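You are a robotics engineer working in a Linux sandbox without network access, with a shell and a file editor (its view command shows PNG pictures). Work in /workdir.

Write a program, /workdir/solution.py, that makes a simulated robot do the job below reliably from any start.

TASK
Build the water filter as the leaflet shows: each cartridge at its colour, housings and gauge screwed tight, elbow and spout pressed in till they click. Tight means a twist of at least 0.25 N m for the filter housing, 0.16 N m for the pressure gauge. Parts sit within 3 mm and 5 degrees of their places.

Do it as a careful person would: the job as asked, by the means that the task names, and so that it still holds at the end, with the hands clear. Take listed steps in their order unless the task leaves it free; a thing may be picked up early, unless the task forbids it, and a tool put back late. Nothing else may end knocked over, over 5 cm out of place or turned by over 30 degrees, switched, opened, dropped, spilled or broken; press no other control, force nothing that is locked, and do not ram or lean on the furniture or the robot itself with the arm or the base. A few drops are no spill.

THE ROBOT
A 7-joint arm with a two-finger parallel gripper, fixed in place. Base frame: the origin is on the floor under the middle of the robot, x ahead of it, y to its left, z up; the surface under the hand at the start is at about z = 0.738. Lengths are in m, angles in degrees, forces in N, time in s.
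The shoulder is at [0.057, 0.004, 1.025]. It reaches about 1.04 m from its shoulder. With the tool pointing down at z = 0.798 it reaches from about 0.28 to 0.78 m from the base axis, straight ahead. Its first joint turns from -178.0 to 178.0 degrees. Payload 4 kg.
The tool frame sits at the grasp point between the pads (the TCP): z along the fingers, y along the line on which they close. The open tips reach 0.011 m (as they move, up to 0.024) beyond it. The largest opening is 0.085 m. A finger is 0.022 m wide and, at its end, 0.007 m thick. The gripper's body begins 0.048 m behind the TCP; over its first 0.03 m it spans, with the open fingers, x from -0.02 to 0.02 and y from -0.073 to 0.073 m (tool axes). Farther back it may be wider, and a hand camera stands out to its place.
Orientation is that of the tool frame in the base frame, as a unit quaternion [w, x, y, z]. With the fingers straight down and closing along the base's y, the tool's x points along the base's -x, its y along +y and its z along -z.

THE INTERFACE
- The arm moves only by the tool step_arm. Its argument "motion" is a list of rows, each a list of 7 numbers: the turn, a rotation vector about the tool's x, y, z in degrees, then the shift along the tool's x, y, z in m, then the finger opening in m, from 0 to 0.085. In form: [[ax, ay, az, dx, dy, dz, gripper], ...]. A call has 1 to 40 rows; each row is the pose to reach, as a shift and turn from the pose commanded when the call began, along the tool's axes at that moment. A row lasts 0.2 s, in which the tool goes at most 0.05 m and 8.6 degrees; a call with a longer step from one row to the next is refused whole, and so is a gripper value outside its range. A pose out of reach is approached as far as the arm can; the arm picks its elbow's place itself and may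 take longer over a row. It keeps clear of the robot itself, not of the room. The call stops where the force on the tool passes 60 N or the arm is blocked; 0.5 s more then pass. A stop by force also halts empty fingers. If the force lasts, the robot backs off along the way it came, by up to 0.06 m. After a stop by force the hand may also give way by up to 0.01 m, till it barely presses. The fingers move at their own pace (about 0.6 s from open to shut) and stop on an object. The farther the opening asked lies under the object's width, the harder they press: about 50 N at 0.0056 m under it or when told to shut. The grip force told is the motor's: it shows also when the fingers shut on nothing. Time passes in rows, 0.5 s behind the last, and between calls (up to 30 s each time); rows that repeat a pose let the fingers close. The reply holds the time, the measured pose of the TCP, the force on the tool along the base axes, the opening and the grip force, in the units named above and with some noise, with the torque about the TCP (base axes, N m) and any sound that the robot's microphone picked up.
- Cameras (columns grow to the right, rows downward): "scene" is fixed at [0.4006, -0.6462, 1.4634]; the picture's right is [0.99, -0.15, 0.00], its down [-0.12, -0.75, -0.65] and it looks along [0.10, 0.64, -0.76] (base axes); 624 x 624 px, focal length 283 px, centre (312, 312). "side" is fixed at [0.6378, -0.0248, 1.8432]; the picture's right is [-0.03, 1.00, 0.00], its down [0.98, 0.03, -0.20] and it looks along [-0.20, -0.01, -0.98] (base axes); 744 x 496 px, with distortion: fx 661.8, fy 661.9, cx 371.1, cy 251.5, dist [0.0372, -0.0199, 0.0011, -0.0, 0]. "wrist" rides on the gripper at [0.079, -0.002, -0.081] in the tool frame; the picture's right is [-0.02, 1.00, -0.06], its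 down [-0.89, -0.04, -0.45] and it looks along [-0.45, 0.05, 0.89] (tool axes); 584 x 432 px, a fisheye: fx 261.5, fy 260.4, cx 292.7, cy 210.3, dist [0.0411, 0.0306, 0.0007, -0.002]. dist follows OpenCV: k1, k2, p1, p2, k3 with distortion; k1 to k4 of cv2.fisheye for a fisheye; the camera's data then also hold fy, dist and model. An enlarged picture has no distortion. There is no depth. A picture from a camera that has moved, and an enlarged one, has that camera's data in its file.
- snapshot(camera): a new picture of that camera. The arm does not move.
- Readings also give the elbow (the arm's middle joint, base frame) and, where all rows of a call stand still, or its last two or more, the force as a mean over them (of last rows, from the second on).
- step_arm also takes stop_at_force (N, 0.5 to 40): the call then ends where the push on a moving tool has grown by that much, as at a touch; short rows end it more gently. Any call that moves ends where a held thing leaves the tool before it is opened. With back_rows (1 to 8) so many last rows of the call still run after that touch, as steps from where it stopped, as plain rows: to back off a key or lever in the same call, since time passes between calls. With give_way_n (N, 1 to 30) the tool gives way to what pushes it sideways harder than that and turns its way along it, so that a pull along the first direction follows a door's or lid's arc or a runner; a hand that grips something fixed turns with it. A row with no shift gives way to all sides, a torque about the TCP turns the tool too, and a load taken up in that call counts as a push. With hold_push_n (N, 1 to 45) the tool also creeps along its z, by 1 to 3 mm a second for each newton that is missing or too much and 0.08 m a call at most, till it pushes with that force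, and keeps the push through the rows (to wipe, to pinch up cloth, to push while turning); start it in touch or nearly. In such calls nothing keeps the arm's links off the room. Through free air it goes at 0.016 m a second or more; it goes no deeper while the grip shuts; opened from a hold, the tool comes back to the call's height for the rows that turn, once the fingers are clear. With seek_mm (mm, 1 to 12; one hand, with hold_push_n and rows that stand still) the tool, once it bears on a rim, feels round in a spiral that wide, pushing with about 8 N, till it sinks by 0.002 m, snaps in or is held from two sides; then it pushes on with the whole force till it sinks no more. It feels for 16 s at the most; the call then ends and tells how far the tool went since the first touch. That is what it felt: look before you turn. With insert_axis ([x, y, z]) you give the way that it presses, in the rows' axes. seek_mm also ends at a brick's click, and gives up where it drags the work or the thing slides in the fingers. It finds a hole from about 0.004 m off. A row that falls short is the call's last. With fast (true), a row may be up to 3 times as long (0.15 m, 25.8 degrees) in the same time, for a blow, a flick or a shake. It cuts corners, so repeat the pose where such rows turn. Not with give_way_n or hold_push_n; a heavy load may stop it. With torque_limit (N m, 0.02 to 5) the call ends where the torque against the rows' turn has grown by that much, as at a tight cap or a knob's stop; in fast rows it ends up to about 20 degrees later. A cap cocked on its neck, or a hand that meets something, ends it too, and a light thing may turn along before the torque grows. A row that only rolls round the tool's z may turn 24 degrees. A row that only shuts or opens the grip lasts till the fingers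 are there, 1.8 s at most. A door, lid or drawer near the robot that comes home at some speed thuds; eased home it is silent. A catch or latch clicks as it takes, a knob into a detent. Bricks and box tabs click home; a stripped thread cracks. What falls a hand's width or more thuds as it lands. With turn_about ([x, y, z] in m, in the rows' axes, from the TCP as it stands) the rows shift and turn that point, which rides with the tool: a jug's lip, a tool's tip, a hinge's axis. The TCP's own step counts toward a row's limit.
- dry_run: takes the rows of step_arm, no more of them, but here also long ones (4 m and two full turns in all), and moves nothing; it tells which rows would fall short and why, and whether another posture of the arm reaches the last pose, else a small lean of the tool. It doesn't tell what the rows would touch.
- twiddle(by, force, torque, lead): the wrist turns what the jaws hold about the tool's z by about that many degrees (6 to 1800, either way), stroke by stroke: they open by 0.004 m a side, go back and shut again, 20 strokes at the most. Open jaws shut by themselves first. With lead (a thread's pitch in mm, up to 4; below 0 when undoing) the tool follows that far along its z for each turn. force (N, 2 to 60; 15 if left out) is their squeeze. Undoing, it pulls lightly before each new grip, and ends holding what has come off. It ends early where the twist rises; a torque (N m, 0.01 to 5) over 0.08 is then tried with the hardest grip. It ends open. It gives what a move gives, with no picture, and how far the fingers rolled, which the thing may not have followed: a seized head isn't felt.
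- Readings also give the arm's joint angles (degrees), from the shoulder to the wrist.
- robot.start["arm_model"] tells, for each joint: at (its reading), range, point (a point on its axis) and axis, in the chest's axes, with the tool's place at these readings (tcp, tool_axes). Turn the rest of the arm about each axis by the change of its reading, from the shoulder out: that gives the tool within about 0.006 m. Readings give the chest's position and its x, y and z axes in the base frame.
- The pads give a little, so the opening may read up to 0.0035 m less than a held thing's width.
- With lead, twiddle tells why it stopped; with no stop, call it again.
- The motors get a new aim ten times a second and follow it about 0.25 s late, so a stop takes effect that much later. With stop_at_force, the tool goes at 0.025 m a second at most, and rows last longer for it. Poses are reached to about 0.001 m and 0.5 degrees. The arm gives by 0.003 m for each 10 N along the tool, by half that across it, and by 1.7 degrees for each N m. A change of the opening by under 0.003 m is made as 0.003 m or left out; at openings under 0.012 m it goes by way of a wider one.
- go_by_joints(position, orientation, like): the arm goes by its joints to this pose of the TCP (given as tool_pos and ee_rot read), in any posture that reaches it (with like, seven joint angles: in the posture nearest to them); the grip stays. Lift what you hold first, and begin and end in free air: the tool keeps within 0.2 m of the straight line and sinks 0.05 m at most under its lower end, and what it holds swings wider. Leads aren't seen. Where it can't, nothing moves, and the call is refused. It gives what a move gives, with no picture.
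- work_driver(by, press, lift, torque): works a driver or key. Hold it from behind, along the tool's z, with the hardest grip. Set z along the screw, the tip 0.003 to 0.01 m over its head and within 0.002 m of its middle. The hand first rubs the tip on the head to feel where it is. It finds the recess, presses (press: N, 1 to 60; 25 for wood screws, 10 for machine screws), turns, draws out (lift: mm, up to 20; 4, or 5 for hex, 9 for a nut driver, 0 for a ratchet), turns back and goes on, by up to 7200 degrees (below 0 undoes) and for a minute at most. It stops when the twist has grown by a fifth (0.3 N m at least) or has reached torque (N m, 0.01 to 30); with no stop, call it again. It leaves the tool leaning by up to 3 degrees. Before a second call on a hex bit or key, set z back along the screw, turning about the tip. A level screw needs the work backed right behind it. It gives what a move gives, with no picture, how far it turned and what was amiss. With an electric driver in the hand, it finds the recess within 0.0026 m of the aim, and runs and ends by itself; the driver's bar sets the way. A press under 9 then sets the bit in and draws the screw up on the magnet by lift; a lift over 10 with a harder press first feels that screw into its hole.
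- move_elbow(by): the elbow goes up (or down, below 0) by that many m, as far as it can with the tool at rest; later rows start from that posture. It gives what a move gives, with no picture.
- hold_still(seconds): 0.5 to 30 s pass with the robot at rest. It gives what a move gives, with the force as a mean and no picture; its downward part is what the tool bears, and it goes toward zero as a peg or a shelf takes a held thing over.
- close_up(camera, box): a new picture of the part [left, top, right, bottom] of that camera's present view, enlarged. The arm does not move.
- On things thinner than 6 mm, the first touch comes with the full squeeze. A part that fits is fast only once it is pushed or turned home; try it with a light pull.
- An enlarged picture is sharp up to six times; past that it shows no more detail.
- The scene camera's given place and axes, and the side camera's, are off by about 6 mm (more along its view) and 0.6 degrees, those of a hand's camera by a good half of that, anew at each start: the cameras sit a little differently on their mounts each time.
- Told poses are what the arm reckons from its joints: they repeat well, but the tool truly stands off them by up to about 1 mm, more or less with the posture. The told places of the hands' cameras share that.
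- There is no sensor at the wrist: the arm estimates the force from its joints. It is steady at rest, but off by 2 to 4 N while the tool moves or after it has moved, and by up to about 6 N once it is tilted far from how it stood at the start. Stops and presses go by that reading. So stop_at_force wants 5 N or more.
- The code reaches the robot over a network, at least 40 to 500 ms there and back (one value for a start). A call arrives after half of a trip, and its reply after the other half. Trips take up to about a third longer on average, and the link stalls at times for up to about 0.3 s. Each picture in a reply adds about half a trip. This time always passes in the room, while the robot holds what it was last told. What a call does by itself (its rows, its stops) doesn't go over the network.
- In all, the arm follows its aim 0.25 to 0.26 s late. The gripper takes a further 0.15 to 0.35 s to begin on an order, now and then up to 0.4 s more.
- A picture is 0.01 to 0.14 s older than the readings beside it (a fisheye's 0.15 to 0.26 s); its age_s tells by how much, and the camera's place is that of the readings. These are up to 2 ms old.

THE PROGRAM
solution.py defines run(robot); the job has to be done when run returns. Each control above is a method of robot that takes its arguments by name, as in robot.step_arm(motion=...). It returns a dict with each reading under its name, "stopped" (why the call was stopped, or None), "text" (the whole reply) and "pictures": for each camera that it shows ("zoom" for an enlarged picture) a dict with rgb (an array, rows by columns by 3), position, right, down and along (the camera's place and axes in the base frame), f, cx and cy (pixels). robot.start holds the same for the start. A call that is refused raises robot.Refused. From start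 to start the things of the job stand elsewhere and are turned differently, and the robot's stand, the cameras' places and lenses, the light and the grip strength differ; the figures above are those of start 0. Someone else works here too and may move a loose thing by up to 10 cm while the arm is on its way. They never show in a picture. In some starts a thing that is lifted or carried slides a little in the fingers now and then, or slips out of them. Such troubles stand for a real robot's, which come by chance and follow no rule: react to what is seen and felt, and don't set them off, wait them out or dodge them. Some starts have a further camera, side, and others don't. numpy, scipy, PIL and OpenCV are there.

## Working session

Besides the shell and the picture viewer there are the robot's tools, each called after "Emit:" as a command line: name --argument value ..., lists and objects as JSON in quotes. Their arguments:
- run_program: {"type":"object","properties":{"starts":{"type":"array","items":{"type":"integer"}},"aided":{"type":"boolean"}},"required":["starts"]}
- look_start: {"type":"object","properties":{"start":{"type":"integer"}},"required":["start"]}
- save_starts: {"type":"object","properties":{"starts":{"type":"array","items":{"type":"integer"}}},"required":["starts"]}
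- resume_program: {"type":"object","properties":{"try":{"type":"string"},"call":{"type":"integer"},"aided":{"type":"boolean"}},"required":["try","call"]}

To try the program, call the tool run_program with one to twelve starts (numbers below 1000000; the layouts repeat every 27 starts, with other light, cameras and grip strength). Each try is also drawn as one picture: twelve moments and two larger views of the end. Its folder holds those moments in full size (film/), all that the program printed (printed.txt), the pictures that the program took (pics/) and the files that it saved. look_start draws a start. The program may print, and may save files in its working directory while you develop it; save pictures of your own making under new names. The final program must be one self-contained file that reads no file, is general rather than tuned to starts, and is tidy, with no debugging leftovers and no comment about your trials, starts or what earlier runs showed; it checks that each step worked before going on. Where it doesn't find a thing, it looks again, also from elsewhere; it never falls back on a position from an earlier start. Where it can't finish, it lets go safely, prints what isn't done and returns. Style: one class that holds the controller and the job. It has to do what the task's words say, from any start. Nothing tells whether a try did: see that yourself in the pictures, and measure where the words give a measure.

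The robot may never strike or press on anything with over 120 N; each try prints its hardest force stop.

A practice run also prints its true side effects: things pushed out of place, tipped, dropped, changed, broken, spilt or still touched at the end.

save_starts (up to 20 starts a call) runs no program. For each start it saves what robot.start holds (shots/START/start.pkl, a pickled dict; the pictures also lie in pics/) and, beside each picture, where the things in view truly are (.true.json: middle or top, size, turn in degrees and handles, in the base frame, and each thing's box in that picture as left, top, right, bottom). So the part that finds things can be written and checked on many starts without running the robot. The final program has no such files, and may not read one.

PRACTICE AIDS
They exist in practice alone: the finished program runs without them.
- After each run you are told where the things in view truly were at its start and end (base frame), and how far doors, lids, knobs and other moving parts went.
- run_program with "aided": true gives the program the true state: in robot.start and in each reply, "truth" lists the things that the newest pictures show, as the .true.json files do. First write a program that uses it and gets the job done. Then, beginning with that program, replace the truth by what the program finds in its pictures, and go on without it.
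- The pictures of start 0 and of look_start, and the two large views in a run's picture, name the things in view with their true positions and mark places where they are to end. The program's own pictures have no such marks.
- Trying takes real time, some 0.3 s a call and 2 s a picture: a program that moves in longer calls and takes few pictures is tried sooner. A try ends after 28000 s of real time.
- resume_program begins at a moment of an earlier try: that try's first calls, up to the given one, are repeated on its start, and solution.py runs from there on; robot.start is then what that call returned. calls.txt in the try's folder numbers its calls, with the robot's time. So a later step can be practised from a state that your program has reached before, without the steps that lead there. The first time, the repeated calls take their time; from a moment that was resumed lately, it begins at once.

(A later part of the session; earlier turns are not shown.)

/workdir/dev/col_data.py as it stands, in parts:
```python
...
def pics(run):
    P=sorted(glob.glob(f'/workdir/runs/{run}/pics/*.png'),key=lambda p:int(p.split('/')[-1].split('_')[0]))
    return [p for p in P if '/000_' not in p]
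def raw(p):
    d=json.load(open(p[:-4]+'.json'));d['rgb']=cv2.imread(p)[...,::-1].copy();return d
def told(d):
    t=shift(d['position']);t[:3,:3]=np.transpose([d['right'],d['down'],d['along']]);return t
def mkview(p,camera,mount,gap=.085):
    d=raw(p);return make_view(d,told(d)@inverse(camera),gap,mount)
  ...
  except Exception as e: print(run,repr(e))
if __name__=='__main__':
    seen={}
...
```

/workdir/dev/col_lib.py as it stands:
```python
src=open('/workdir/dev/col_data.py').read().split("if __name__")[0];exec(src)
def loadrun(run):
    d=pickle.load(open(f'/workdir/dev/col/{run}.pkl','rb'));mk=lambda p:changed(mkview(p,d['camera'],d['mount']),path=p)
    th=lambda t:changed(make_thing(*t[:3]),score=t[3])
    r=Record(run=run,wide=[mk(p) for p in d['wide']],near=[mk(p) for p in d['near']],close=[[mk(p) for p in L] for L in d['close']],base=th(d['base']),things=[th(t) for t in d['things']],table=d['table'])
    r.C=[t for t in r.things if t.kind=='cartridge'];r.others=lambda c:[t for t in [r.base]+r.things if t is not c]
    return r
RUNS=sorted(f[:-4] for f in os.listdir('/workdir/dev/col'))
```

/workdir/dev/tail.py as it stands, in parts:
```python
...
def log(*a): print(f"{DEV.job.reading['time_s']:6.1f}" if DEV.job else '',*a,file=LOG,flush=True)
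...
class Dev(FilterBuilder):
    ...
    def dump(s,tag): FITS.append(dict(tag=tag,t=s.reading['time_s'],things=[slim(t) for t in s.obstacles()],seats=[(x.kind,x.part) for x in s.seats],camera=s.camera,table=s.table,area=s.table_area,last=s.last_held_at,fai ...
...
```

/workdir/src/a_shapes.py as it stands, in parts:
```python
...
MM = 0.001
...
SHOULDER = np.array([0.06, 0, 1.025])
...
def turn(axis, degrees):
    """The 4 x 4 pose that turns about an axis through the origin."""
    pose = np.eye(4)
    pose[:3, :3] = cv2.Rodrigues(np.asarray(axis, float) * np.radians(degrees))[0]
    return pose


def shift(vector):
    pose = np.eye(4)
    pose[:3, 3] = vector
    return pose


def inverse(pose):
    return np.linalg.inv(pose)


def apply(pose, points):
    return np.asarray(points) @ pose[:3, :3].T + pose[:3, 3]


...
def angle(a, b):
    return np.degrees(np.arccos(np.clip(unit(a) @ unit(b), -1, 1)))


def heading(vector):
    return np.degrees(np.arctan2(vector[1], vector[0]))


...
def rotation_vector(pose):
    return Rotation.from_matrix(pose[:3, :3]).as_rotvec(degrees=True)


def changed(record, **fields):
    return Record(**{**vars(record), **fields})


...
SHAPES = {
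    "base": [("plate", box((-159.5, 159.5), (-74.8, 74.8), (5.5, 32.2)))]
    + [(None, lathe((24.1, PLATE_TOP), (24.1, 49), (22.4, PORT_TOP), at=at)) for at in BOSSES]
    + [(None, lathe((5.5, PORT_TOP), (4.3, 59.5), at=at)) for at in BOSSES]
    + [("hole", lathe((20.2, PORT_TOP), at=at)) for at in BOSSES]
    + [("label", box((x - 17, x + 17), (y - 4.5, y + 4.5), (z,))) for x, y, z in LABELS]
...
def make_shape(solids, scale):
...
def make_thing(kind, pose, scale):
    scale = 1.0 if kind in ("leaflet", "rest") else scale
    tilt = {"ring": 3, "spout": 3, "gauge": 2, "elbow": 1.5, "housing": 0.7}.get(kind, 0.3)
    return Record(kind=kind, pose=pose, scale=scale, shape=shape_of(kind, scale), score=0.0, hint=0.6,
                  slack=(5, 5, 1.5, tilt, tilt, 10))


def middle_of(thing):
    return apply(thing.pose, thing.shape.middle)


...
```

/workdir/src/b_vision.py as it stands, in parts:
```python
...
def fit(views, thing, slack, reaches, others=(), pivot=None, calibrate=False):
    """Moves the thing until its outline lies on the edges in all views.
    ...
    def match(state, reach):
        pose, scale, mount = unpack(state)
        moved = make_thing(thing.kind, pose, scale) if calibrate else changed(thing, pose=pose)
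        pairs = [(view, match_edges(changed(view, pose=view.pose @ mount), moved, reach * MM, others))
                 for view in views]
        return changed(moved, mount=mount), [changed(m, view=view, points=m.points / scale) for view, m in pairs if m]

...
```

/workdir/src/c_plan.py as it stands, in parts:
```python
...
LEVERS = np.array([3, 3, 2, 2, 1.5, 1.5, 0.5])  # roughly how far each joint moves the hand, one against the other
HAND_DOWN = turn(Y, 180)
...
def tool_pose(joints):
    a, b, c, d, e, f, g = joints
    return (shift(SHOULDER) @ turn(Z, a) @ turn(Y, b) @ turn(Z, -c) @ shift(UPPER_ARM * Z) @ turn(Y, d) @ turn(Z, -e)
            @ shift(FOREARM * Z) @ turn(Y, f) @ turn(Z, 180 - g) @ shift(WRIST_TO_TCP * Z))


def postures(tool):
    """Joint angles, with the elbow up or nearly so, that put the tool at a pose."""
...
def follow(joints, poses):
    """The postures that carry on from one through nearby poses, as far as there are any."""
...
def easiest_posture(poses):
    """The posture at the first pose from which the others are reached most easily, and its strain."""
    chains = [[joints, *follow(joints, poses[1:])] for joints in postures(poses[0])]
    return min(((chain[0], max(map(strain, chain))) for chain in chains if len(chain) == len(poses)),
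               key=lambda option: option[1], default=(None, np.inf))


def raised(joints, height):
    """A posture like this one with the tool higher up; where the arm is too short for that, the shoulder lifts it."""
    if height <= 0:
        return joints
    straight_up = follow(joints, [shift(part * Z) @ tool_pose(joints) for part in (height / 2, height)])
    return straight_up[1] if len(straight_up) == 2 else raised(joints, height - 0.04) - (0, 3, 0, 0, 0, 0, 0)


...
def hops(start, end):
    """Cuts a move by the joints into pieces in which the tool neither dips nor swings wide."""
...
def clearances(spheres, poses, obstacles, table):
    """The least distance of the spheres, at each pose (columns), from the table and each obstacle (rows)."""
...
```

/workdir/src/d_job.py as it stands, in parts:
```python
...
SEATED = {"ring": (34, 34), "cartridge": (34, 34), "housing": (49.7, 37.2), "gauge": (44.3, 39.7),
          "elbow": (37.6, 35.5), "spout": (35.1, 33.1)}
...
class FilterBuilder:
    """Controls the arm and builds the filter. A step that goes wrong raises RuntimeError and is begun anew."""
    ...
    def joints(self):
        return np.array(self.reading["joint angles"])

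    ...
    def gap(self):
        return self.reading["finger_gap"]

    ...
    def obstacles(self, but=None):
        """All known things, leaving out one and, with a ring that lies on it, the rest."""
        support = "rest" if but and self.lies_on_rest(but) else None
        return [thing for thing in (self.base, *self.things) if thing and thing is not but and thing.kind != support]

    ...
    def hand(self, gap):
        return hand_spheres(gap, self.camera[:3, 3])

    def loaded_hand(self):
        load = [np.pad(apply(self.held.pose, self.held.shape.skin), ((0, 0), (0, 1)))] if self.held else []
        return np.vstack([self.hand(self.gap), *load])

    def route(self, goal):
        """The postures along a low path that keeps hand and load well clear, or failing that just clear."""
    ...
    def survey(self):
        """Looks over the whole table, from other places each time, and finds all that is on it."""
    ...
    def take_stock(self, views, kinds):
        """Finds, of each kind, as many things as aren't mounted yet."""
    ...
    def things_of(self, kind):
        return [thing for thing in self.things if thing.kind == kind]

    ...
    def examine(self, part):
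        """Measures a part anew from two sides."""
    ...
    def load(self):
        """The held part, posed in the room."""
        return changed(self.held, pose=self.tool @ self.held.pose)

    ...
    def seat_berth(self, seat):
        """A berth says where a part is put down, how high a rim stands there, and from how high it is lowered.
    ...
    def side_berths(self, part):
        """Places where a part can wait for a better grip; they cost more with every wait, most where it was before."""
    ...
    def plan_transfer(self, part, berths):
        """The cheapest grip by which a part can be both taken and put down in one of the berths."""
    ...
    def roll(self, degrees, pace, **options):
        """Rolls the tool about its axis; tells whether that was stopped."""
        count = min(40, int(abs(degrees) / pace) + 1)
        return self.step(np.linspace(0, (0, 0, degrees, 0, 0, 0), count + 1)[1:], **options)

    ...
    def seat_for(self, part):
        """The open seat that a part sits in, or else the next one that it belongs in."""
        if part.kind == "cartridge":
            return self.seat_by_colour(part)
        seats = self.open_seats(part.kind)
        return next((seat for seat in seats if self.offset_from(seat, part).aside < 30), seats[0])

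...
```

View /workdir/dev/sheet.png

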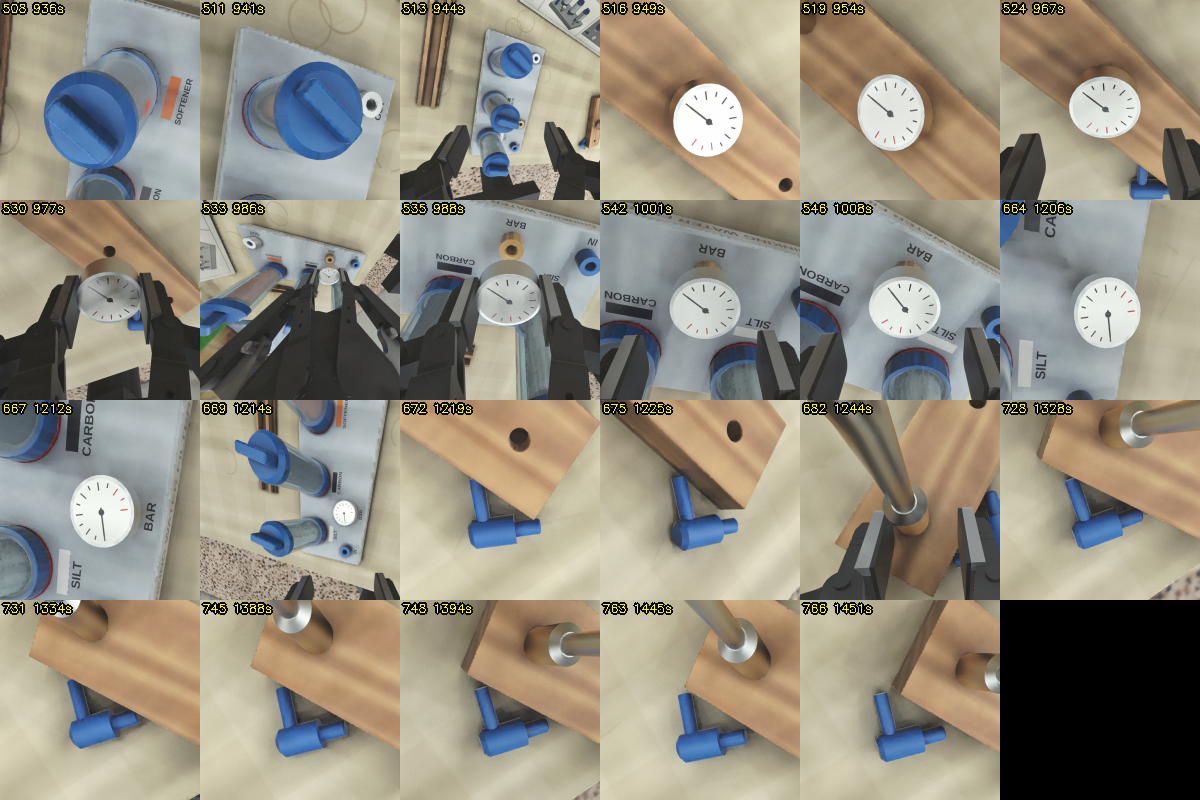

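```bash
cd /workdir; cat src/c_plan.py; cat > /tmp/b2.py <<'EOF'
exec(open('/workdir/dev/col_lib.py').read())
run='042_start1066';r=loadrun(run);d=pickle.load(open(f'/workdir/dev/col/{run}.pkl','rb'))
j=W(4);j.base=r.base;j.table=r.table;j.things=[];j.table_area=None
for s in j.seats: s.part=None
j.take_stock(r.wide,("leaflet", "block", "housing", "cartridge", "ring", "elbow", "spout", "gauge"))
for t in j.things: print(t.kind,(middle_of(t)*1e3).round(),round(heading(t.pose[:,0])),round(angle(t.pose[:3,2],Z)),round(t.score,2))
pickle.dump([(t.kind,t.pose,t.scale,t.score) for t in j.things],open('/tmp/b2.pkl','wb'))
for n in (672,675,682):
    T=told(raw(f'runs/{run}/pics/{n}_zoom.png'))@inverse(j.camera);print(n,T[:3].round(3))
EOF
./py /tmp/b2.py
```

```text
# ---------------------------------------------------------------------------------------------- reaching

UPPER_ARM, FOREARM, WRIST_TO_TCP = 0.4208, 0.3144, 0.3097
JOINT_LIMITS = np.array([(-93, 93), (-10, 120), (-65, 65), (14, 140), (-166, 166), (-112, 112), (-166, 166)])
LEVERS = np.array([3, 3, 2, 2, 1.5, 1.5, 0.5])  # roughly how far each joint moves the hand, one against the other
HAND_DOWN = turn(Y, 180)
STAND_OFF = 0.045  # how far the hand goes straight toward a grip and away from it
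ROOMY = 0.03  # a distance from things that needs no further thought
BODY_RADIUS = 0.17  # nearer to the shoulder than this, the hand meets the robot itself
WORK_RADIUS = 0.85  # farther from it than this, there may be walls and things that aren't modelled


def pinch(leans, contact, past, width, bearings=None, across=Y, cost=0):
    """A kind of grip, in the part's frame and in mm.

    The fingers close `across` the part at the point `contact`, where it has that `width`, and their tips reach `past`
    it. The hand may lean about the closing line, and stand at the `bearings` round the part's axis (None for any).
    """
    frame = turn(unit(np.cross(Y, across)), angle(Y, across))
    return [Record(frame=frame @ turn(Y, lean), contact=np.array(contact), past=past, width=width, bearings=bearings,
                   cost=cost) for lean in leans]


GRIPS = {
    "ring": [grip for tilt in (0, -25, 25)
             for grip in pinch([0], (0, 25.5, 2), 1.8, 7, across=turn(X, tilt)[:3, 1], cost=abs(tilt) / 5)],
    "cartridge": pinch(range(0, 91, 15), 85 * Z, 9, 37) + pinch((105, 120, 135), 50 * Z, 9, 37),
    "housing": pinch([0], 105 * Z, 12, 53.6) + pinch((20, 35, 45, 60, 75, 90), 92 * Z, 10, 53.6)
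    + pinch((105, 120, 135), 55 * Z, 10, 53.6),
    "gauge": pinch((0, 180), 31 * Z, 5, 40) + pinch(range(15, 91, 15), 31 * Z, 7, 40)
    + pinch([120], 24 * Z, 6.5, 40) + pinch((135, 150), 21.5 * Z, 10.5, 40),
    "elbow": pinch(range(-30, 31, 15), (4, 0, 33), 8, 17.5, (-11, 0, 11))
    + pinch(range(-30, 31, 15), (4, 0, 33), 8, 17.5, (-22, 22), cost=2.5)
    + pinch([45], 11 * Z, 0, 17.5) + pinch([60], 14.5 * Z, 2.5, 17.5) + pinch((75, 90), 16.5 * Z, 5, 17.5)
    + pinch(range(60, 136, 15), 22 * Z, 4, 17.5)
    + [grip for x in (-5, 0, 6) for grip in pinch((-9, 9, 171, 189), (x, 0, 22.3), 6, 44.6, [0], Z, cost=1.5)]
    + [grip for z in (29, 34.5, 40) for grip in pinch((-90, 90), (-11.5, 0, z), 6, 40.7, [0], X, cost=1.5)],
    "spout": pinch((0, 25), 124 * Z, 10, 9, (-90, 90)) + pinch([50], 95 * Z, 8, 9)
    + pinch([45], 38 * Z, 0, 18) + pinch([60], 40 * Z, 3, 18) + pinch((90, 120), 42 * Z, 5, 18),
}


def tool_pose(joints):
    a, b, c, d, e, f, g = joints
    return (shift(SHOULDER) @ turn(Z, a) @ turn(Y, b) @ turn(Z, -c) @ shift(UPPER_ARM * Z) @ turn(Y, d) @ turn(Z, -e)
            @ shift(FOREARM * Z) @ turn(Y, f) @ turn(Z, 180 - g) @ shift(WRIST_TO_TCP * Z))


def postures(tool):
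    """Joint angles, with the elbow up or nearly so, that put the tool at a pose."""
    wrist = apply(tool, -WRIST_TO_TCP * Z) - SHOULDER
    span, along = norm(wrist), unit(wrist)
    if not 0.2 < span < UPPER_ARM + FOREARM:
        return []
    foot = (span ** 2 + UPPER_ARM ** 2 - FOREARM ** 2) / (2 * span)
    rise = np.sqrt(UPPER_ARM ** 2 - foot ** 2) * unit(Z - along * along[2])
    found = []
    for swivel in (0, -25, 25):
        elbow = foot * along + apply(turn(along, swivel), rise)
        a, b, d = heading(elbow), angle(elbow, Z), angle(elbow, wrist - elbow)
        upper = turn(Z, a) @ turn(Y, b)
        c = heading(upper[:3, :3].T @ (wrist - elbow))
        hand = (upper @ turn(Z, c) @ turn(Y, d))[:3, :3].T @ tool[:3, :3]
        found += [(a, b, -c, d, -heading(side * hand[:, 2]), side * angle(hand[:, 2], Z), heading(side * hand[2]))
                  for side in (1, -1)]
    lowest, highest = JOINT_LIMITS.T
    return [joints for joints in np.array(found) if np.all((lowest < joints) & (joints < highest))]


def strain(joints):
    """How awkward a posture is: elbow swung aside, wrist twisted, joints near their limits."""
    margins = abs(JOINT_LIMITS - joints[:, None]).min(1)
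    return abs(joints) @ (0, 0, 0.015, 0, 0.003, 0, 0.002) + np.exp(-margins / 8).sum()


def follow(joints, poses):
    """The postures that carry on from one through nearby poses, as far as there are any."""
    chain = [joints]
    for pose in poses:
        nearest = min(postures(pose), key=lambda other: norm(other - chain[-1]), default=None)
        if nearest is None or abs(nearest - chain[-1]).max() > 45:
            break
        chain.append(nearest)
    return chain[1:]


def easiest_posture(poses):
    """The posture at the first pose from which the others are reached most easily, and its strain."""
    chains = [[joints, *follow(joints, poses[1:])] for joints in postures(poses[0])]
    return min(((chain[0], max(map(strain, chain))) for chain in chains if len(chain) == len(poses)),
               key=lambda option: option[1], default=(None, np.inf))


def raised(joints, height):
    """A posture like this one with the tool higher up; where the arm is too short for that, the shoulder lifts it."""
    if height <= 0:
        return joints
    straight_up = follow(joints, [shift(part * Z) @ tool_pose(joints) for part in (height / 2, height)])
    return straight_up[1] if len(straight_up) == 2 else raised(joints, height - 0.04) - (0, 3, 0, 0, 0, 0, 0)


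def halfway(start, end):
    """A posture about midway between two, in which the wrist isn't stretched straight."""
    options = [start + share * (end - start) for share in (0.5, 0.35, 0.65)]
    return max(options, key=lambda joints: min(abs(joints[5]), 20))


def hops(start, end):
    """Cuts a move by the joints into pieces in which the tool neither dips nor swings wide."""
    track = np.array([tool_pose(joints)[:3, 3] for joints in np.linspace(start, end, 9)])
    dip = track[[0, -1], 2].min() - track[:, 2].min()
    if dip < 0.02 and norm(track - np.linspace(track[0], track[-1], 9)).max() < 0.13:
        return [end]
    return hops(start, halfway(start, end)) + hops(halfway(start, end), end)


def waypoints(start, goal):
    """Postures that a path may lead through, each with a toll: drawn in, over the ends, and scattered round them."""
    middle, dice = halfway(start, goal), np.random.default_rng(0)
    points = [(np.r_[middle[0], shoulder, 0, 100, middle[4:]], 100 - shoulder) for shoulder in (32, 12)]
    for end in (start, goal):
        points += [(raised(end, height), 100 * height) for height in (0.05, 0.1, 0.16, 0.23, 0.32)]
        points += [(joints, 30) for joints in follow(end, [tool_pose(end) @ shift(-0.06 * Z)])]
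        points += [((end + spread * dice.normal((0, -1, 0, 0, 0, 0, 0))).clip(*JOINT_LIMITS.T), 150)
                   for spread in np.geomspace(2, 30, 25)]
    return points


def find_path(start, goal, is_clear):
    """The legs of the shortest chain of postures that are all clear, or None; a leg is tested only when wanted."""
    passable = [(joints, toll) for joints, toll in waypoints(start, goal) if is_clear(joints, joints)]
    nodes, tolls = map(np.array, zip((start, 1), (goal, 1), *passable))
    lengths = norm((nodes - nodes[:, None]) * LEVERS / 3) + tolls
    while True:
        before, chain = dijkstra(lengths, indices=0, return_predecessors=True)[1], [1]
        if before[1] < 0:
            return None
        while chain[0]:
            chain.insert(0, before[chain[0]])
        blocked = next(((a, b) for a, b in zip(chain, chain[1:]) if not is_clear(nodes[a], nodes[b])), None)
        if blocked is None:
            return list(zip(nodes[chain], nodes[chain[1:]]))
        lengths[blocked] = np.inf


def outreach(spheres, poses):
    """How near to the shoulder's upright axis the spheres get, and how far from it."""
    radii = np.array([norm((apply(pose, spheres[:, :3]) - SHOULDER)[:, :2]) for pose in poses])
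    return (radii - spheres[:, 3]).min(), (radii + spheres[:, 3]).max()


def pad_points(gap):
    """Points on both finger pads, in the tool frame."""
    ys = [side * (gap / 2 / MM + depth) for side in (1, -1) for depth in (0, 7.5)]
    return box((-11, -5.5, 0, 5.5, 11), ys, tip_reach(gap) / MM - np.arange(0, 38, 6)) * MM


def hand_spheres(gap, camera):
    """The hand, its camera and the wrist as rows of x, y, z and radius in the tool frame."""
    half, tip = gap / 2 / MM, tip_reach(gap) / MM
    joint = (half + 26, tip - 50)
    links = [(8, np.linspace((half + 6, tip - 34), joint, 3)), (8, np.linspace(joint, (61, -75), 5)),
             (8, np.linspace((62, -85), (35, -90), 3)), (14, np.linspace((half + 8, tip - 46), (13, -80), 4))]
    fingers = [(front * x, side * y, z, 8) for x, line in links for y, z in line
               for front in (1, -1) for side in (1, -1)]
    body = [(0, 15, -78, 24), (0, -15, -78, 24), (0, 0, -112, 44), (0, 0, -140, 46), (0, 0, -310, 60),
            *[(0, 0, z, 52) for z in range(-175, -300, -30)], *[(68, y, -147, 24) for y in (-30, 0, 30)],
            (55, 0, -110, 22), (*camera / MM, 30)]
    backs = [(*point, 0) for point in box((-7, 0, 7), (-half - 12.5, half + 12.5), tip - np.arange(9, 30, 6))]
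    return np.vstack([np.pad(pad_points(gap), ((0, 0), (0, 1))), np.array(backs + fingers + body) * MM])


def clearances(spheres, poses, obstacles, table):
    """The least distance of the spheres, at each pose (columns), from the table and each obstacle (rows)."""
    points = np.array([apply(pose, spheres[:, :3]) for pose in poses])
    radii = np.broadcast_to(spheres[:, 3], points.shape[:2])
    rows = [(points[..., 2] - radii - table).min(1)]
    for thing in obstacles:
        room = (abs(apply(inverse(thing.pose), points) - thing.shape.middle) - thing.shape.half).max(-1) - radii
        near = room < ROOMY
        if near.any():
            room[near] = distance_to(thing, points[near]) - radii[near]
        rows.append(room.min(1))
    return np.minimum(rows, ROOMY)


def crowding(spheres, poses, obstacles, table):
    """A cost that grows as the spheres come near things and is infinite where they touch."""
    room = clearances(spheres, poses, obstacles, table).min(1)
    return np.inf if room.min() < 0.3 * MM else 2 * np.exp(-room[1:] / 0.005).sum()


def grips_on(part, table):
    """All ways to take the part, each with the tool's pose in the part's frame."""
    upward = heading(part.pose[2, :3])
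    for (index, style), roll in product(enumerate(GRIPS[part.kind]), (0, 180)):
        width = style.width * MM * part.scale
        for bearing in style.bearings or upward + np.arange(0, 360, 15):
            local = (turn(Z, bearing) @ shift(style.contact * MM * part.scale) @ style.frame @ HAND_DOWN @ turn(Z, roll)
                     @ shift((style.past * MM - tip_reach(width)) * Z))
            tool = part.pose @ local
            askew = abs(tool[2, 1]) - 0.4 * (part.kind == "ring")
            if tool[2, 2] < -0.2 and askew < 0.3:
                too_deep = max(0, table + 0.8 * MM - apply(tool, pad_points(width))[:, 2].min()) / -tool[2, 2]
                if too_deep < 4 * MM:
                    yield Record(local=local @ shift(-too_deep * Z), width=width, family=(index, roll),
                                 cost=style.cost + too_deep / 0.005 + 4 * (askew > 0.2))


def regrip_strain(part):
    """How awkward it is to come at a lying part slantwise over its head."""
    over = shift(middle_of(part)) @ turn(Z, heading(part.pose[:, 2])) @ turn(Y, 45) @ shift(0.08 * Z) @ HAND_DOWN
    return min(3, *(easiest_posture([over @ turn(Z, roll)])[1] for roll in (0, 180)))


def hides_own_foot(part, eye):
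    """Whether, from an eye in the part's frame, its foot lies behind the rest of it."""
    if part.kind == "spout":
        return angle(eye[:2], -Y[:2]) < 25
    return part.kind in ("cartridge", "housing") and norm(eye[:2]) < 0.055


def slant(tool):
    """A cost for the tool's lean from straight down."""
    return (angle(tool[:3, 2], -Z) / 60) ** 2
leaflet [877. -63. 872.] -102 0 0.78
block [ 494. -322.  747.] 103 0 0.57
housing [ 655. -153.  762.] 138 90 0.71
housing [702. 397. 800.] 92 0 0.6
housing [ 404. -115.  761.] 8 90 0.58
cartridge [574. 364. 785.] -1 0 0.81
cartridge [ 415. -225.  785.] -1 0 0.76
cartridge [505. 278. 784.] 2 0 0.79
ring [664. 247. 753.] 0 0 0.56
ring [754. 228. 753.] 1 1 0.56
ring [573. 259. 753.] 0 1 0.52
rest [664. 245. 744.] 170 0 0.0
elbow [ 389. -305.  742.] 144 90 0.57
spout [ 582. -333.  819.] 13 4 0.67
gauge [ 494. -322.  768.] 104 0 0.65
672 [[ 0.76  -0.635 -0.137  0.375]
 [-0.622 -0.772  0.129 -0.295]
 [-0.188 -0.013 -0.982  0.925]]
675 [[ 0.809 -0.509 -0.295  0.399]
 [-0.584 -0.637 -0.502 -0.185]
 [ 0.068  0.578 -0.813  0.882]]
682 [[-0.396 -0.83  -0.393  0.401]
 [-0.636  0.556 -0.535 -0.256]
 [ 0.663  0.038 -0.748  0.792]]
```

```bash
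cd /workdir && cat > /tmp/b3.py <<'EOF'
exec(open('/workdir/dev/col_lib.py').read())
run='042_start1066';d=pickle.load(open(f'/workdir/dev/col/{run}.pkl','rb'))
j=W(4);j.base=make_thing(*d['base'][:3]);j.table=d['table']
T=[changed(make_thing(*t[:3]),score=t[3]) for t in pickle.load(open('/tmp/b2.pkl','rb'))]
j.table_area=cv2.convexHull(np.vstack([apply(t.pose,t.shape.cloud) for t in T+[j.base]])[:,:2].astype(np.float32))
j.things=[t for t in T if t.kind in('leaflet','block','rest','elbow','spout')]
size=MM*j.base.scale
for s in j.seats: s.part=None if s.kind in('elbow','spout') else shift(np.array([*s.at,SEATED[s.kind][1]])*size)
j.base.shape=make_shape(SHAPES['base']+[(None,apply(s.part,c*size)/size) for s in j.seats if s.part is not None for _,c in SHAPES[s.kind]],j.base.scale)
d0=raw(f'runs/{run}/pics/000_wrist.png');print('camera dev',j.camera[:3,3]);print(told(d0)[:3])
cam=inverse(HAND_DOWN)@told(d0);cam[:3,3]=j.camera[:3,3];print(rotation_vector(inverse(cam)@j.camera));j.camera=cam
np.set_printoptions(precision=1)
P={n:told(raw(f'runs/{run}/pics/{n}_zoom.png'))@inverse(j.camera) for n in(672,675,682)}
for n in P: print(n,easiest_posture([P[n]]))
e=j.things_of('elbow')[0]
V=[mkview(f'runs/{run}/pics/{n}_zoom.png',d['camera'],d['mount'],.05) for n in (672,675)]
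f=fit(V,e,e.slack,(7,5,3,2,1.5),j.obstacles(but=e));e.pose=f.pose;print(f.score)
q0=easiest_posture([P[675]])[0]
def setq(q,gap):
    T=tool_pose(q);j.reading={'joint angles':q,'finger_gap':gap,'tool_pos':T[:3,3],'ee_rot':np.roll(Rotation.from_matrix(T[:3,:3]).as_quat(),1)}
setq(q0,.05)
g=j.plan_transfer(e,[j.seat_berth(j.seat_for(e)),*j.side_berths(e)]);print(g.family,g.cost,g.joints,g.opening,tool_pose(g.joints)[:3,3]*1e3,tool_pose(g.joints)[:3,2]*100)
setq(q0,max(g.opening,.03))
if __name__=='__main__':
  for goal in [g.joints]+postures(P[682])[:2]:
    R=[q0]+j.route(goal);print('route')
    for a,b in zip(R,R[1:]):
        c=clearances(j.loaded_hand(),[tool_pose(q) for q in np.linspace(a,b,100)],j.obstacles(),j.table).min(1)
        print(b,tool_pose(b)[:3,3]*1e3,c*1e3,abs(b-a).max().round())
EOF
./py /tmp/b3.py
```

```text
camera dev [ 0.0838  0.0024 -0.0816]
[[-0.0087  0.8642  0.5032  0.263 ]
 [ 0.9979 -0.0251  0.0604  0.3103]
 [ 0.0648  0.5026 -0.862   1.0834]]
[ 2.7779 -1.841   3.2711]
672 (array([-42.6,  29.7,  -0. ,  91.6,  -0.2,  66.5,  -0.3]), np.float64(0.01595480075937173))
675 (array([ -3. ,  33.5,  -0. , 109. ,  39.2,  59.7, -63.7]), np.float64(0.272070961678596))
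682 (array([ -10.7,   51.3,   -0. ,  100.2, -133.7,  -61.2,   29.1]), np.float64(0.486229198862223))
0.8666411487483966
(30, 180) 10.416999965144104 [-43.6  35.2   0.  108.6  -1.1  35.9   8. ] 0.05789100714014473 [ 374.  -293.7  805.8] [   1.2    0.5 -100. ]
route
[-43.6  35.2   0.  108.6  -1.1  35.9   8. ] [ 374.  -293.7  805.8] [30. 30. 30. 27. 30. 30. 30.] 72.0
route
[ -10.7   51.3   -0.   100.2   46.3   61.2 -150.9] [ 401.4 -264.6  791.3] [30.  30.  30.  18.1 30.  30.  30. ] 87.0
route
[ -4.7  33.7  -0.  106.   -1.4  28.6 -39. ] [558.5 -37.5 832.3] [30. 30. 30. 30. 30. 30. 30.] 41.0
[ -8.   34.    0.  100.3 -76.9 -29.2   7. ] [ 710.7 -240.3  990.4] [30. 30. 30. 30. 30. 30. 30.] 75.0
[ -10.7   34.2    0.    95.6 -139.4  -77.1   45. ] [ 401.4 -264.6  951.3] [30. 30. 30. 30. 30. 30. 30.] 63.0
[ -10.7   51.3   -0.   100.2 -133.7  -61.2   29.1] [ 401.4 -264.6  791.3] [30.  30.  30.  18.1 30.  30.  30. ] 17.0
```

Emit:
save_starts --starts '[1066]'

```text
shots/1066: start.pkl, pics/000_scene.true.json, pics/000_wrist.true.json, pics/000_side.true.json
```

```bash
cd /workdir && python - <<'EOF'
s=open('/tmp/b3.py').read()
a=s.index("d0=raw(");b=s.index("np.set_printoptions")
s=s[:a]+"S0=pickle.load(open('shots/1066/start.pkl','rb'));j.reading=S0;j.camera=inverse(j.tool)@told(S0['pictures']['wrist']);print(j.camera[:3,3])\n"+s[b:]
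s=s.replace("[g.joints]+postures(P[682])[:2]","[g.joints,easiest_posture([P[682]])[0]]")
open('/tmp/b3.py','w').write(s)
EOF
./py /tmp/b3.py
```

```text
[ 0.0799  0.004  -0.0816]
672 (array([-42.4,  30.2,   0. ,  90.8,  -0.2,  67. ,  -0.4]), np.float64(0.015838229916527287))
675 (array([ -3.1,  33.9,   0. , 108.2,  39. ,  60.1, -63.3]), np.float64(0.2682524092258399))
682 (array([ -11.1,   50.9,    0. ,  100.2, -133.6,  -61.2,   29.6]), np.float64(0.48693084489214045))
0.8666411487483966
(30, 180) 10.416999965144104 [-43.6  35.2   0.  108.6  -1.1  35.9   8. ] 0.05789100714014473 [ 374.  -293.7  805.8] [   1.2    0.5 -100. ]
route
[-43.6  35.2   0.  108.6  -1.1  35.9   8. ] [ 374.  -293.7  805.8] [30. 30. 30. 27. 30. 30. 30.] 71.0
route
[ -5.   33.9   0.  105.3  -1.6  28.8 -38.5] [563.1 -39.5 833.1] [30. 30. 30. 30. 30. 30. 30.] 41.0
[ -8.3  34.    0.   99.8 -76.9 -29.1   7.5] [ 712.4 -244.2  994. ] [30. 30. 30. 30. 30. 30. 30.] 75.0
[ -11.1   34.     0.    95.3 -139.4  -77.2   45.6] [ 401.1 -267.6  954. ] [30. 30. 30. 30. 30. 30. 30.] 62.0
[ -11.1   50.9    0.   100.2 -133.6  -61.2   29.6] [ 401.1 -267.6  794. ] [30.  30.  30.  18.1 30.  30.  30. ] 17.0
```

```bash
cd /workdir && cat dev/tail.py | head -70; grep -m6 -n "go_by\|swing" runs/039_start60/log.txt
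```

```text
# ---- dev logging
import pickle,time,traceback
LOG=open('log.txt','w');OV=[];FITS=[];DEV=Record(truth=[],job=None,n=0)
np.set_printoptions(precision=1,suppress=True,linewidth=200,floatmode='fixed')
def log(*a): print(f"{DEV.job.reading['time_s']:6.1f}" if DEV.job else '',*a,file=LOG,flush=True)
class Spy:
    def __init__(s,r): s._r=r;s.start=r.start;s.Refused=r.Refused
    def __getattr__(s,n):
        def f(**k):
            try: r=getattr(s._r,n)(**k)
            except s.Refused as e: log('   REFUSED',n,e,k.get('like') and np.array(k['like']));raise
            if r.get('truth') and n in('snapshot','close_up'): DEV.truth=r['truth']
            if n in('snapshot','close_up'): DEV.n+=1;DEV.raw=next(iter(r['pictures'].values()))
            elif n!='hold_still' or r.get('heard'):
                m=k.get('motion');o={a:b for a,b in k.items() if a not in('motion','position','orientation','like')}
                print(f"{r['time_s']:6.1f}     .{n[:4]}",(np.array(m[-1])*[1,1,1,1e3,1e3,1e3,1e3]) if m else np.array(r['joint angles']).astype(int),o or '','p',np.array(r['tool_pos'])*1e3,'F',np.array(r['force']),'Tz',r['torque'][2],'g',round(r['finger_gap']*1e3,1),'HEARD '+str(r['heard']) if r.get('heard') else '',('STOP '+r['stopped'][:60]) if r['stopped'] else '','SHORT' if 'out of reach' in r['text'] else '',file=LOG,flush=True)
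            return r
        return f
_mv=make_view
def make_view(p,tool,gap,*a):
    v=_mv(p,tool,gap,*a);v.raw=p;v.n=DEV.n;v.tool=tool;v.gap=gap;v.truth=DEV.truth;return v
def terr(t):
    c=[x for x in DEV.truth if t.kind in x['name']]
    if not c: return ''
    x=min(c,key=lambda x:norm(middle_of(t)-x['centre']));m=middle_of(t) if t.kind!='base' else apply(t.pose,Z*.0298*t.scale)
    return f"err {(m-x['centre'])*1e3} tilt {angle(t.pose[:3,2],Z):.1f}/{x['tilt']}"+(f" yaw {heading(t.pose[:,0]):.1f}/{x['yaw']}" if t.kind not in ROUND else '')
def overlay(view,t,others,text,crop=260):
    P=project(view,apply(t.pose,t.shape.skin)).clip(0,view.free.shape[::-1]);c=(P.min(0)+P.max(0))/2;h=max(np.ptp(P,axis=0).max()*.62,20);o=c-h;k=crop/(2*h)
    im=cv2.warpAffine(cv2.GaussianBlur(view.raw['rgb'],(0,0),max(.3,.35/k)),np.array([[k,0,-o[0]*k],[0,k,-o[1]*k]]),(crop,crop),flags=cv2.INTER_CUBIC)
    m=match_edges(view,t,.0015,others)
    if m:
        for p,off,s in zip(project(view,apply(t.pose,m.points)),m.offset,m.strength):
            cv2.circle(im,tuple(((p-o)*k*8).astype(int).tolist()),6,(0,255,0) if s*np.exp(-.5*(off/max(.6,.0005/m.size))**2)>.4 else (255,0,255),-1,cv2.LINE_AA,3)
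    for w,col in((3,(0,0,0)),(1,(255,255,0))): cv2.putText(im,f'{len(OV)} {text}',(3,14),0,.45,col,w)
    OV.append(cv2.imencode('.jpg',im)[1]);return len(OV)-1
def slim(t): return (t.kind,t.pose.copy(),t.scale)
def rec(tag,views,before,after,others):
    sc=fit(views,after,(1,1,1,1,1,1),(),others).score;d=inverse(before.pose)@after.pose
    i=[overlay(v,after,others,f'{tag} {sc:.2f}') for v in views][0]
    FITS.append(dict(i=i,tag=tag,views=[(v.n,v.pose,v.tool,v.gap) for v in views],before=slim(before),after=slim(after),others=[slim(o) for o in others],seats=[(s.kind,s.part) for s in DEV.job.seats],truth=DEV.truth))
    log(f'  #{i} {tag} {after.kind} sc {sc:.2f} moved',(middle_of(after)-middle_of(before))*1e3,rotation_vector(d),terr(after))
class Dev(FilterBuilder):
    def picture(s,*a,**k):
        s.lastview=super().picture(*a,**k);return s.lastview
    def glance(s,thing,*a,**k):
        b=changed(thing);ok=super().glance(thing,*a,**k);rec('refit' if ok.seen else 'FAILED' if ok.in_view else 'HIDDEN',[s.lastview],b,thing,s.obstacles(but=thing)+([s.load()] if s.held else []));return ok
    def measure_load(s,*a,**k):
        b=s.held.pose;r=super().measure_load(*a,**k);rec('load',[s.lastview],changed(s.held,pose=s.tool@b),s.load(),[]);return r
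    def look_round(s,*a,**k):
        s.lastviews=super().look_round(*a,**k);return s.lastviews
    def examine(s,part):
        b=changed(part);s.lastviews=None;tag='NOTFOUND'
        try: super().examine(part);tag='exam'
        finally: s.lastviews and rec(tag,s.lastviews,b,part,s.obstacles(but=part))
    def calibrate(s,v):
        super().calibrate(v);log('calibrate',len(v),f'{s.base.score:.2f} s {s.base.scale:.3f}',s.mount[:3,3]*1e3,rotation_vector(s.mount)*10,terr(s.base))
    def take_stock(s,views,*a,**k):
        s.dump('prestock');FITS[-1].update(views=[(v.n,v.pose,v.tool,v.gap) for v in views],truth=[x for v in views for x in v.truth])
        t=time.process_time();super().take_stock(views,*a,**k);log('stock',f'{time.process_time()-t:.0f}s',' '.join(f'{t.kind[:4]}:{t.hint:.2f}/{t.score:.2f}@{(middle_of(t)*1e3).astype(int)}t{angle(t.pose[:3,2],Z):.0f}' for t in s.things));s.dump('stock')
    def plan_transfer(s,part,berths):
        t=time.process_time();g=super().plan_transfer(part,berths);log(' plan',part.kind,len(berths),f'{g.cost:.1f}',(g.family,round(angle(g.local[:3,2],-Z))) if g.cost<np.inf else '',f'{time.process_time()-t:.1f}s');return g
    def plan_push(s,part):
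        s.dump('push');t=time.process_time();g=super().plan_push(part);log(' PUSH',part.kind,f'{g.cost:.1f}',(g.shift*1e3,g.start[:3,2],g.joints.astype(int)) if g.cost<np.inf else '',f'{time.process_time()-t:.1f}s');return g
    def plan_twist(s,part,turns):
        s.dump('twist');t=time.process_time();g=super().plan_twist(part,turns);log(' twist',part.kind,np.array(turns),f'{g.turn:.0f} cost {g.cost:.1f}',g.family,g.joints.astype(int),f'{time.process_time()-t:.1f}s');return g
    def dump(s,tag): FITS.append(dict(tag=tag,t=s.reading['time_s'],things=[slim(t) for t in s.obstacles()],seats=[(x.kind,x.part) for x in s.seats],camera=s.camera,table=s.table,area=s.table_area,last=s.last_held_at,fails=list(s.failed_grips),reading={k:v for k,v in s.reading.items() if k not in('pictures','truth')}))
    def confirm(s,part,seat):
        try: super().confirm(part,seat)
212: 467.7    REFUSED go_by_joints it found no way there; nothing moved [24.1 38.0  0.0 54.5 18.9 92.2 77.1]
213: 467.7    REFUSED go_by_joints it found no way there; nothing moved [ 28.5  51.2   0.0  43.2   3.2  80.0 -32.0]
490:1107.5    REFUSED go_by_joints it found no way there; nothing moved [-11.1  45.8   0.0  78.2  74.0  23.4   9.0]
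492:1109.7    REFUSED go_by_joints it found no way there; nothing moved [-11.1  45.8   0.0  78.2  74.0  23.4   9.0]
```

```bash
cd /workdir && sed -n 70,120p dev/tail.py; cat > /tmp/b4.py <<'EOF'
import re,glob,numpy as np
rows=[]
for f in glob.glob('/workdir/runs/0[23][4-9]*/log.txt'):
    prev=None
    for l in open(f):
        m=re.match(r'\s*([\d.]+)\s+\.go_b \[([^\]]*)\]',l)
        if m:
            cur=(float(m[1]),np.array(m[2].split(),float))
            if prev: d=abs(cur[1]-prev[1]);rows.append((d.max(),cur[0]-prev[0],d.argmax()))
            prev=cur
        else: prev=None
R=np.array(rows);print(len(R))
for a,b in((3,6),(6,9),(9,12),(15,19),(25,30),(38,44),(50,55),(60,65),(72,78),(90,100),(120,140)):
    m=(R[:,0]>=a)&(R[:,0]<b);print(a,b,m.sum(),np.percentile(R[m,1],[0,10,50,90,100]).round(1))
EOF
python /tmp/b4.py
```

```text
        try: super().confirm(part,seat)
        finally: log('CONFIRM',part.kind,seat.at,{k:round(float(v),1) for k,v in vars(s.offset_from(seat,part)).items()},seat.part is not None)
    def attempt(s,action,*a):
        def f():
            try: action(*a)
            except (RuntimeError,s.robot.Refused):
                log('SETBACK',traceback.format_exc().splitlines()[-1],'<',' '.join(l.split()[-1] for l in traceback.format_exc().splitlines() if l.startswith('  File')));s.dump('setback')
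                DEV.setbacks=getattr(DEV,'setbacks',0)+1
                if DEV.setbacks>MAXSET: raise SystemError('enough')
                raise
        return super().attempt(f)
    def odd_guesses(s,kind,*a):
        t=time.process_time();g=super().odd_guesses(kind,*a);log(' ODD',kind,a[-2]*1e3,round(a[-1],2),f'{time.process_time()-t:.0f}s');return g
    def seat_for(s,part):
        if part.kind=='cartridge' and part.colour is not getattr(DEV,'col',None): DEV.col=part.colour;log(' colour',part.colour*10,[x.colour*10 for x in s.open_seats('cartridge')])
        return super().seat_for(part)
    def mount_next(s,kind):
        if kind==STOP: raise SystemError('stop')
        log('== next',kind);s.dump('next');super().mount_next(kind)
def run(robot):
    j=DEV.job=Dev(Spy(robot))
    j.seats=[x for i,x in enumerate(j.seats) if i not in SKIP]
    try: j.build()
    except SystemError as e: print(e)
    except Exception: log(traceback.format_exc());print(traceback.format_exc()[-600:])
    finally: pickle.dump((OV,FITS),open('dev.pkl','wb'));log('end cpu',round(time.process_time()))
7487
3 6 53 [0.9 1.  1.2 1.7 2.2]
6 9 509 [1.  1.1 1.3 1.7 4.4]
9 12 155 [1.1 1.2 1.4 1.7 3.5]
15 19 632 [ 1.5  1.8  3.8  5.3 11.4]
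25 30 510 [1.8 2.2 4.  5.9 9.7]
38 44 766 [ 2.4  2.9  4.5  5.5 11.9]
50 55 341 [3.  3.4 4.6 5.6 6.7]
60 65 261 [ 3.5  3.9  5.3  6.4 10.2]
72 78 115 [3.9 4.6 4.9 6.4 7.8]
90 100 50 [5.  5.4 5.8 6.4 8. ]
120 140 28 [6.9 7.  7.9 9.4 9.8]
```

```bash
cd /workdir && cat > /tmp/b5.py <<'EOF'
__name__='x';exec(open('/tmp/b3.py').read())
goal=easiest_posture([P[682]])[0];sp=j.things_of('spout')
for gap in (.0314,.058):
  H=j.hand(gap)
  for name,w in [(h,raised(goal,h)) for h in(0,.05,.1,.16)]+[('back',follow(goal,[tool_pose(goal)@shift(-.06*Z)])[0])]:
    Q=np.linspace(q0,w,300);c=clearances(H,[tool_pose(q) for q in Q],j.obstacles(),j.table)
    n=int(max(abs(w-q0)*LEVERS)/4)+2;c2=clearances(H,[tool_pose(q) for q in np.linspace(q0,w,n)],sp,j.table)[1].min()
    R=[q0]+hops(q0,w)
    print(gap,name,c.min(1)*1e3,round(c2*1e3,1),[int(abs(b-a).max()) for a,b in zip(R,R[1:]+[goal])],int(abs(w-goal).max()))
print([t.kind for t in j.obstacles()])
v=mkview(f'runs/{run}/pics/682_zoom.png',j.camera,d['mount'],.03)
EOF
./py /tmp/b5.py; ls runs/042_start1066/pics/*.png | sed -n 3,22p | xargs -n1 basename | tr '\n' ' '; python -c "
import pickle;d=pickle.load(open('/workdir/dev/col/042_start1066.pkl','rb'));print([p[-13:] for p in d['near']],len(d['wide']))"
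```

```text
[ 0.0799  0.004  -0.0816]
672 (array([-42.4,  30.2,   0. ,  90.8,  -0.2,  67. ,  -0.4]), np.float64(0.015838229916527287))
675 (array([ -3.1,  33.9,   0. , 108.2,  39. ,  60.1, -63.3]), np.float64(0.2682524092258399))
682 (array([ -11.1,   50.9,    0. ,  100.2, -133.6,  -61.2,   29.6]), np.float64(0.48693084489214045))
0.8666411487483966
(30, 180) 10.416999965144104 [-43.6  35.2   0.  108.6  -1.1  35.9   8. ] 0.05789100714014473 [ 374.  -293.7  805.8] [   1.2    0.5 -100. ]
0.0314 0 [30.   6.7 30.   9.5 30.  19.5 -7.4] -7.4 [56, 56, 60, 0] 0
0.0314 0.05 [30. 20. 30. 30. 30. 30. -4.] -3.1 [39, 73, 61, 5] 5
0.0314 0.1 [30.  30.  30.  30.  30.  30.   1.3] 2.0 [40, 74, 61, 11] 11
0.0314 0.16 [30. 30. 30. 30. 30. 30. 30.] 30.0 [40, 75, 62, 16] 16
0.0314 back [30.  16.9 30.  30.  30.  30.   1.8] 2.6 [40, 75, 62, 7] 7
0.058 0 [30.   9.8 30.  10.7 30.  24.  -6.9] -7.1 [56, 56, 60, 0] 0
0.058 0.05 [30.  22.  30.  30.  30.  30.  -3.8] -3.7 [39, 73, 61, 5] 5
0.058 0.1 [30.  30.  30.  30.  30.  30.   4.2] 5.0 [40, 74, 61, 11] 11
0.058 0.16 [30. 30. 30. 30. 30. 30. 30.] 30.0 [40, 75, 62, 16] 16
0.058 back [30.  19.9 30.  30.  30.  30.   0.6] 3.2 [40, 75, 62, 7] 7
['base', 'leaflet', 'block', 'rest', 'elbow', 'spout']
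000_wrist.png 008_wrist.png 011_wrist.png 015_wrist.png 019_wrist.png 023_wrist.png 026_wrist.png 030_wrist.png 033_wrist.png 037_wrist.png 041_wrist.png 045_wrist.png 049_wrist.png 053_zoom.png 057_zoom.png 061_zoom.png 065_zoom.png 069_zoom.png 073_zoom.png 077_zoom.png ['/053_zoom.png', '/057_zoom.png', '/061_zoom.png', '/065_zoom.png'] 12
```

```bash
cd /workdir && cat > dev/replay.py <<'EOF'
# exact replay of a run's first survey on its recorded pictures
exec(open('/workdir/dev/col_lib.py').read())
class Replay(FilterBuilder):
    def __init__(s,run,camera=None):
        n=run.split('start')[1];d=raw(f'/workdir/runs/{run}/pics/000_wrist.png');s.P=pics(run);s.k=0;s.all=[]
        if os.path.exists(f'/workdir/shots/{n}/start.pkl'): start=pickle.load(open(f'/workdir/shots/{n}/start.pkl','rb'))
        else:
            eye=shift((*SHOULDER[:2],.738+.45))@turn(Z,40)@shift(.55*X)@turn(Y,-15)@turn(X,180);cam=inverse(eye)@told(raw(s.P[0]));cam[:3,3]=(.08,0,-.081)
            T=told(d)@inverse(cam);start={'pictures':{'wrist':d},'finger_gap':.085,'tool_pos':T[:3,3],'ee_rot':np.roll(Rotation.from_matrix(T[:3,:3]).as_quat(),1)}
        super().__init__(Record(start=start,Refused=KeyError))
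    def set_fingers(s,o): pass
    def travel(s,g): pass
    def picture(s,points=None,of_load=False):
        p=s.P[s.k];s.k+=1;assert ('zoom' in p)==(points is not None),p
        v=mkview(p,s.camera,s.mount);v.raw=raw(p);s.all.append(v);return v
EOF
cat > /tmp/b6.py <<'EOF'
exec(open('/workdir/dev/replay.py').read())
j=Replay('042_start1066');j.survey();print(j.k,j.table,j.base.scale)
for t in j.things: print(t.kind,(middle_of(t)*1e3).round(),round(heading(t.pose[:,0])),round(angle(t.pose[:3,2],Z)),round(t.score,2),round(t.hint,2))
pickle.dump([(t.kind,t.pose,t.scale,t.score) for t in j.things],open('/tmp/b2.pkl','wb'))
EOF
./py /tmp/b6.py
```

```text
16 0.7351892135819679 0.984284294463414
leaflet [877. -63. 874.] -102 0 0.83 0.49
block [ 494. -322.  747.] 103 0 0.57 0.45
housing [ 655. -153.  762.] 131 90 0.7 0.53
housing [702. 398. 799.] 91 0 0.6 0.7
housing [ 404. -115.  761.] 12 90 0.63 0.62
cartridge [573. 364. 785.] -1 0 0.82 0.82
cartridge [ 415. -225.  785.] 0 0 0.76 0.87
cartridge [505. 278. 785.] 1 0 0.79 0.72
ring [754. 228. 753.] 1 1 0.56 0.6
ring [664. 247. 753.] 0 0 0.56 0.6
ring [573. 259. 753.] 0 1 0.52 0.6
rest [664. 245. 744.] 170 0 0.0 0.6
elbow [ 389. -305.  742.] 144 90 0.57 0.77
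spout [ 582. -333.  819.] 13 4 0.67 0.6
gauge [ 494. -322.  768.] 104 0 0.65 0.4
```

```bash
cd /workdir && cat > /tmp/b7.py <<'EOF'
exec(open('/workdir/dev/replay.py').read())
run='042_start1066'
j=Replay(run);j.survey()
j.things=[t for t in j.things if t.kind in('leaflet','block','rest','elbow','spout')]
size=MM*j.base.scale
for s in j.seats: s.part=None if s.kind in('elbow','spout') else shift(np.array([*s.at,SEATED[s.kind][1]])*size)
j.base.shape=make_shape(SHAPES['base']+[(None,apply(s.part,c*size)/size) for s in j.seats if s.part is not None for _,c in SHAPES[s.kind]],j.base.scale)
pickle.dump({k:v for k,v in vars(j).items() if k not in('all','robot')},open('/tmp/b7.pkl','wb'))
EOF
./py /tmp/b7.py; cat > /tmp/b8.py <<'EOF'
exec(open('/workdir/dev/replay.py').read())
run='042_start1066';j=FilterBuilder.__new__(FilterBuilder);vars(j).update(pickle.load(open('/tmp/b7.pkl','rb')))
np.set_printoptions(precision=1)
P={n:told(raw(f'runs/{run}/pics/{n}_zoom.png'))@inverse(j.camera) for n in(672,675,682)}
def setq(q,gap):
    T=tool_pose(q);j.reading={'joint angles':q,'finger_gap':gap,'tool_pos':T[:3,3],'ee_rot':np.roll(Rotation.from_matrix(T[:3,:3]).as_quat(),1)}
e=j.things_of('elbow')[0];j.look_round=lambda p:[mkview(f'runs/{run}/pics/{n}_zoom.png',j.camera,j.mount,.057) for n in (672,675)]
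j.examine(e);q0=easiest_posture([P[675]])[0];setq(q0,.057)
g=j.plan_transfer(e,[j.seat_berth(j.seat_for(e)),*j.side_berths(e)])
def show(goal):
    R=[q0]+j.route(goal)
    print(goal.astype(int),[int(abs(b-a).max()) for a,b in zip(R,R[1:])],np.min([clearances(j.loaded_hand(),[tool_pose(q) for q in np.linspace(a,b,100)],j.obstacles(),j.table).min(1) for a,b in zip(R,R[1:])],0)*1e3)
if __name__=='__main__':
    print(g.family,g.cost,g.joints,g.opening,tool_pose(g.joints)[:3,3]*1e3,tool_pose(g.joints)[:3,2]*100,P[682][:3,3]*1e3,P[682][:3,2]*100)
    setq(q0,max(g.opening,.03));show(g.joints)
    for gap in (.03,.0315):
        setq(q0,gap)
        for goal in postures(P[682]): show(goal)
EOF
./py /tmp/b8.py
```

```text
(30, 180) 10.417018930599559 [-43.6  35.2   0.  108.5  -1.2  36.    8.1] 0.05789907953306826 [ 374.  -293.8  805.8] [   1.2    0.6 -100. ] [ 401.1 -267.6  794. ] [-41.4 -56.5 -71.3]
[-43  35   0 108  -1  36   8] [71] [30. 30. 30. 27. 30. 30. 30.]
[ -11   50    0  100   46   61 -150] [87] [30. 30. 30. 22. 30. 21. 30.]
[ -11   50    0  100 -133  -61   29] [40, 75, 62, 16] [30. 30. 30. 22. 30. 21. 30.]
[   8   55   30  100   21   49 -128] [65] [30. 30. 30. 22. 30. 21. 30.]
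[   8   55   30  100 -158  -49   51] [45, 83, 69, 17] [30. 30. 30. 22. 30. 21. 30.]
[ -30   55  -30  100   63   78 -163] [100] [30. 30. 30. 22. 30. 21. 30.]
[ -30   55  -30  100 -116  -78   16] [37, 68, 57, 15] [30. 30. 30. 22. 30. 21. 30.]
[ -11   50    0  100   46   61 -150] [87] [30.  30.  30.  21.8 30.  21.4 30. ]
[ -11   50    0  100 -133  -61   29] [40, 75, 62, 16] [30.  30.  30.  21.8 30.  21.4 30. ]
[   8   55   30  100   21   49 -128] [65] [30.  30.  30.  21.8 30.  21.4 30. ]
[   8   55   30  100 -158  -49   51] [45, 83, 69, 17] [30.  30.  30.  21.8 30.  21.4 30. ]
[ -30   55  -30  100   63   78 -163] [100] [30.  30.  30.  21.8 30.  21.4 30. ]
[ -30   55  -30  100 -116  -78   16] [37, 68, 57, 15] [30.  30.  30.  21.8 30.  21.4 30. ]
```

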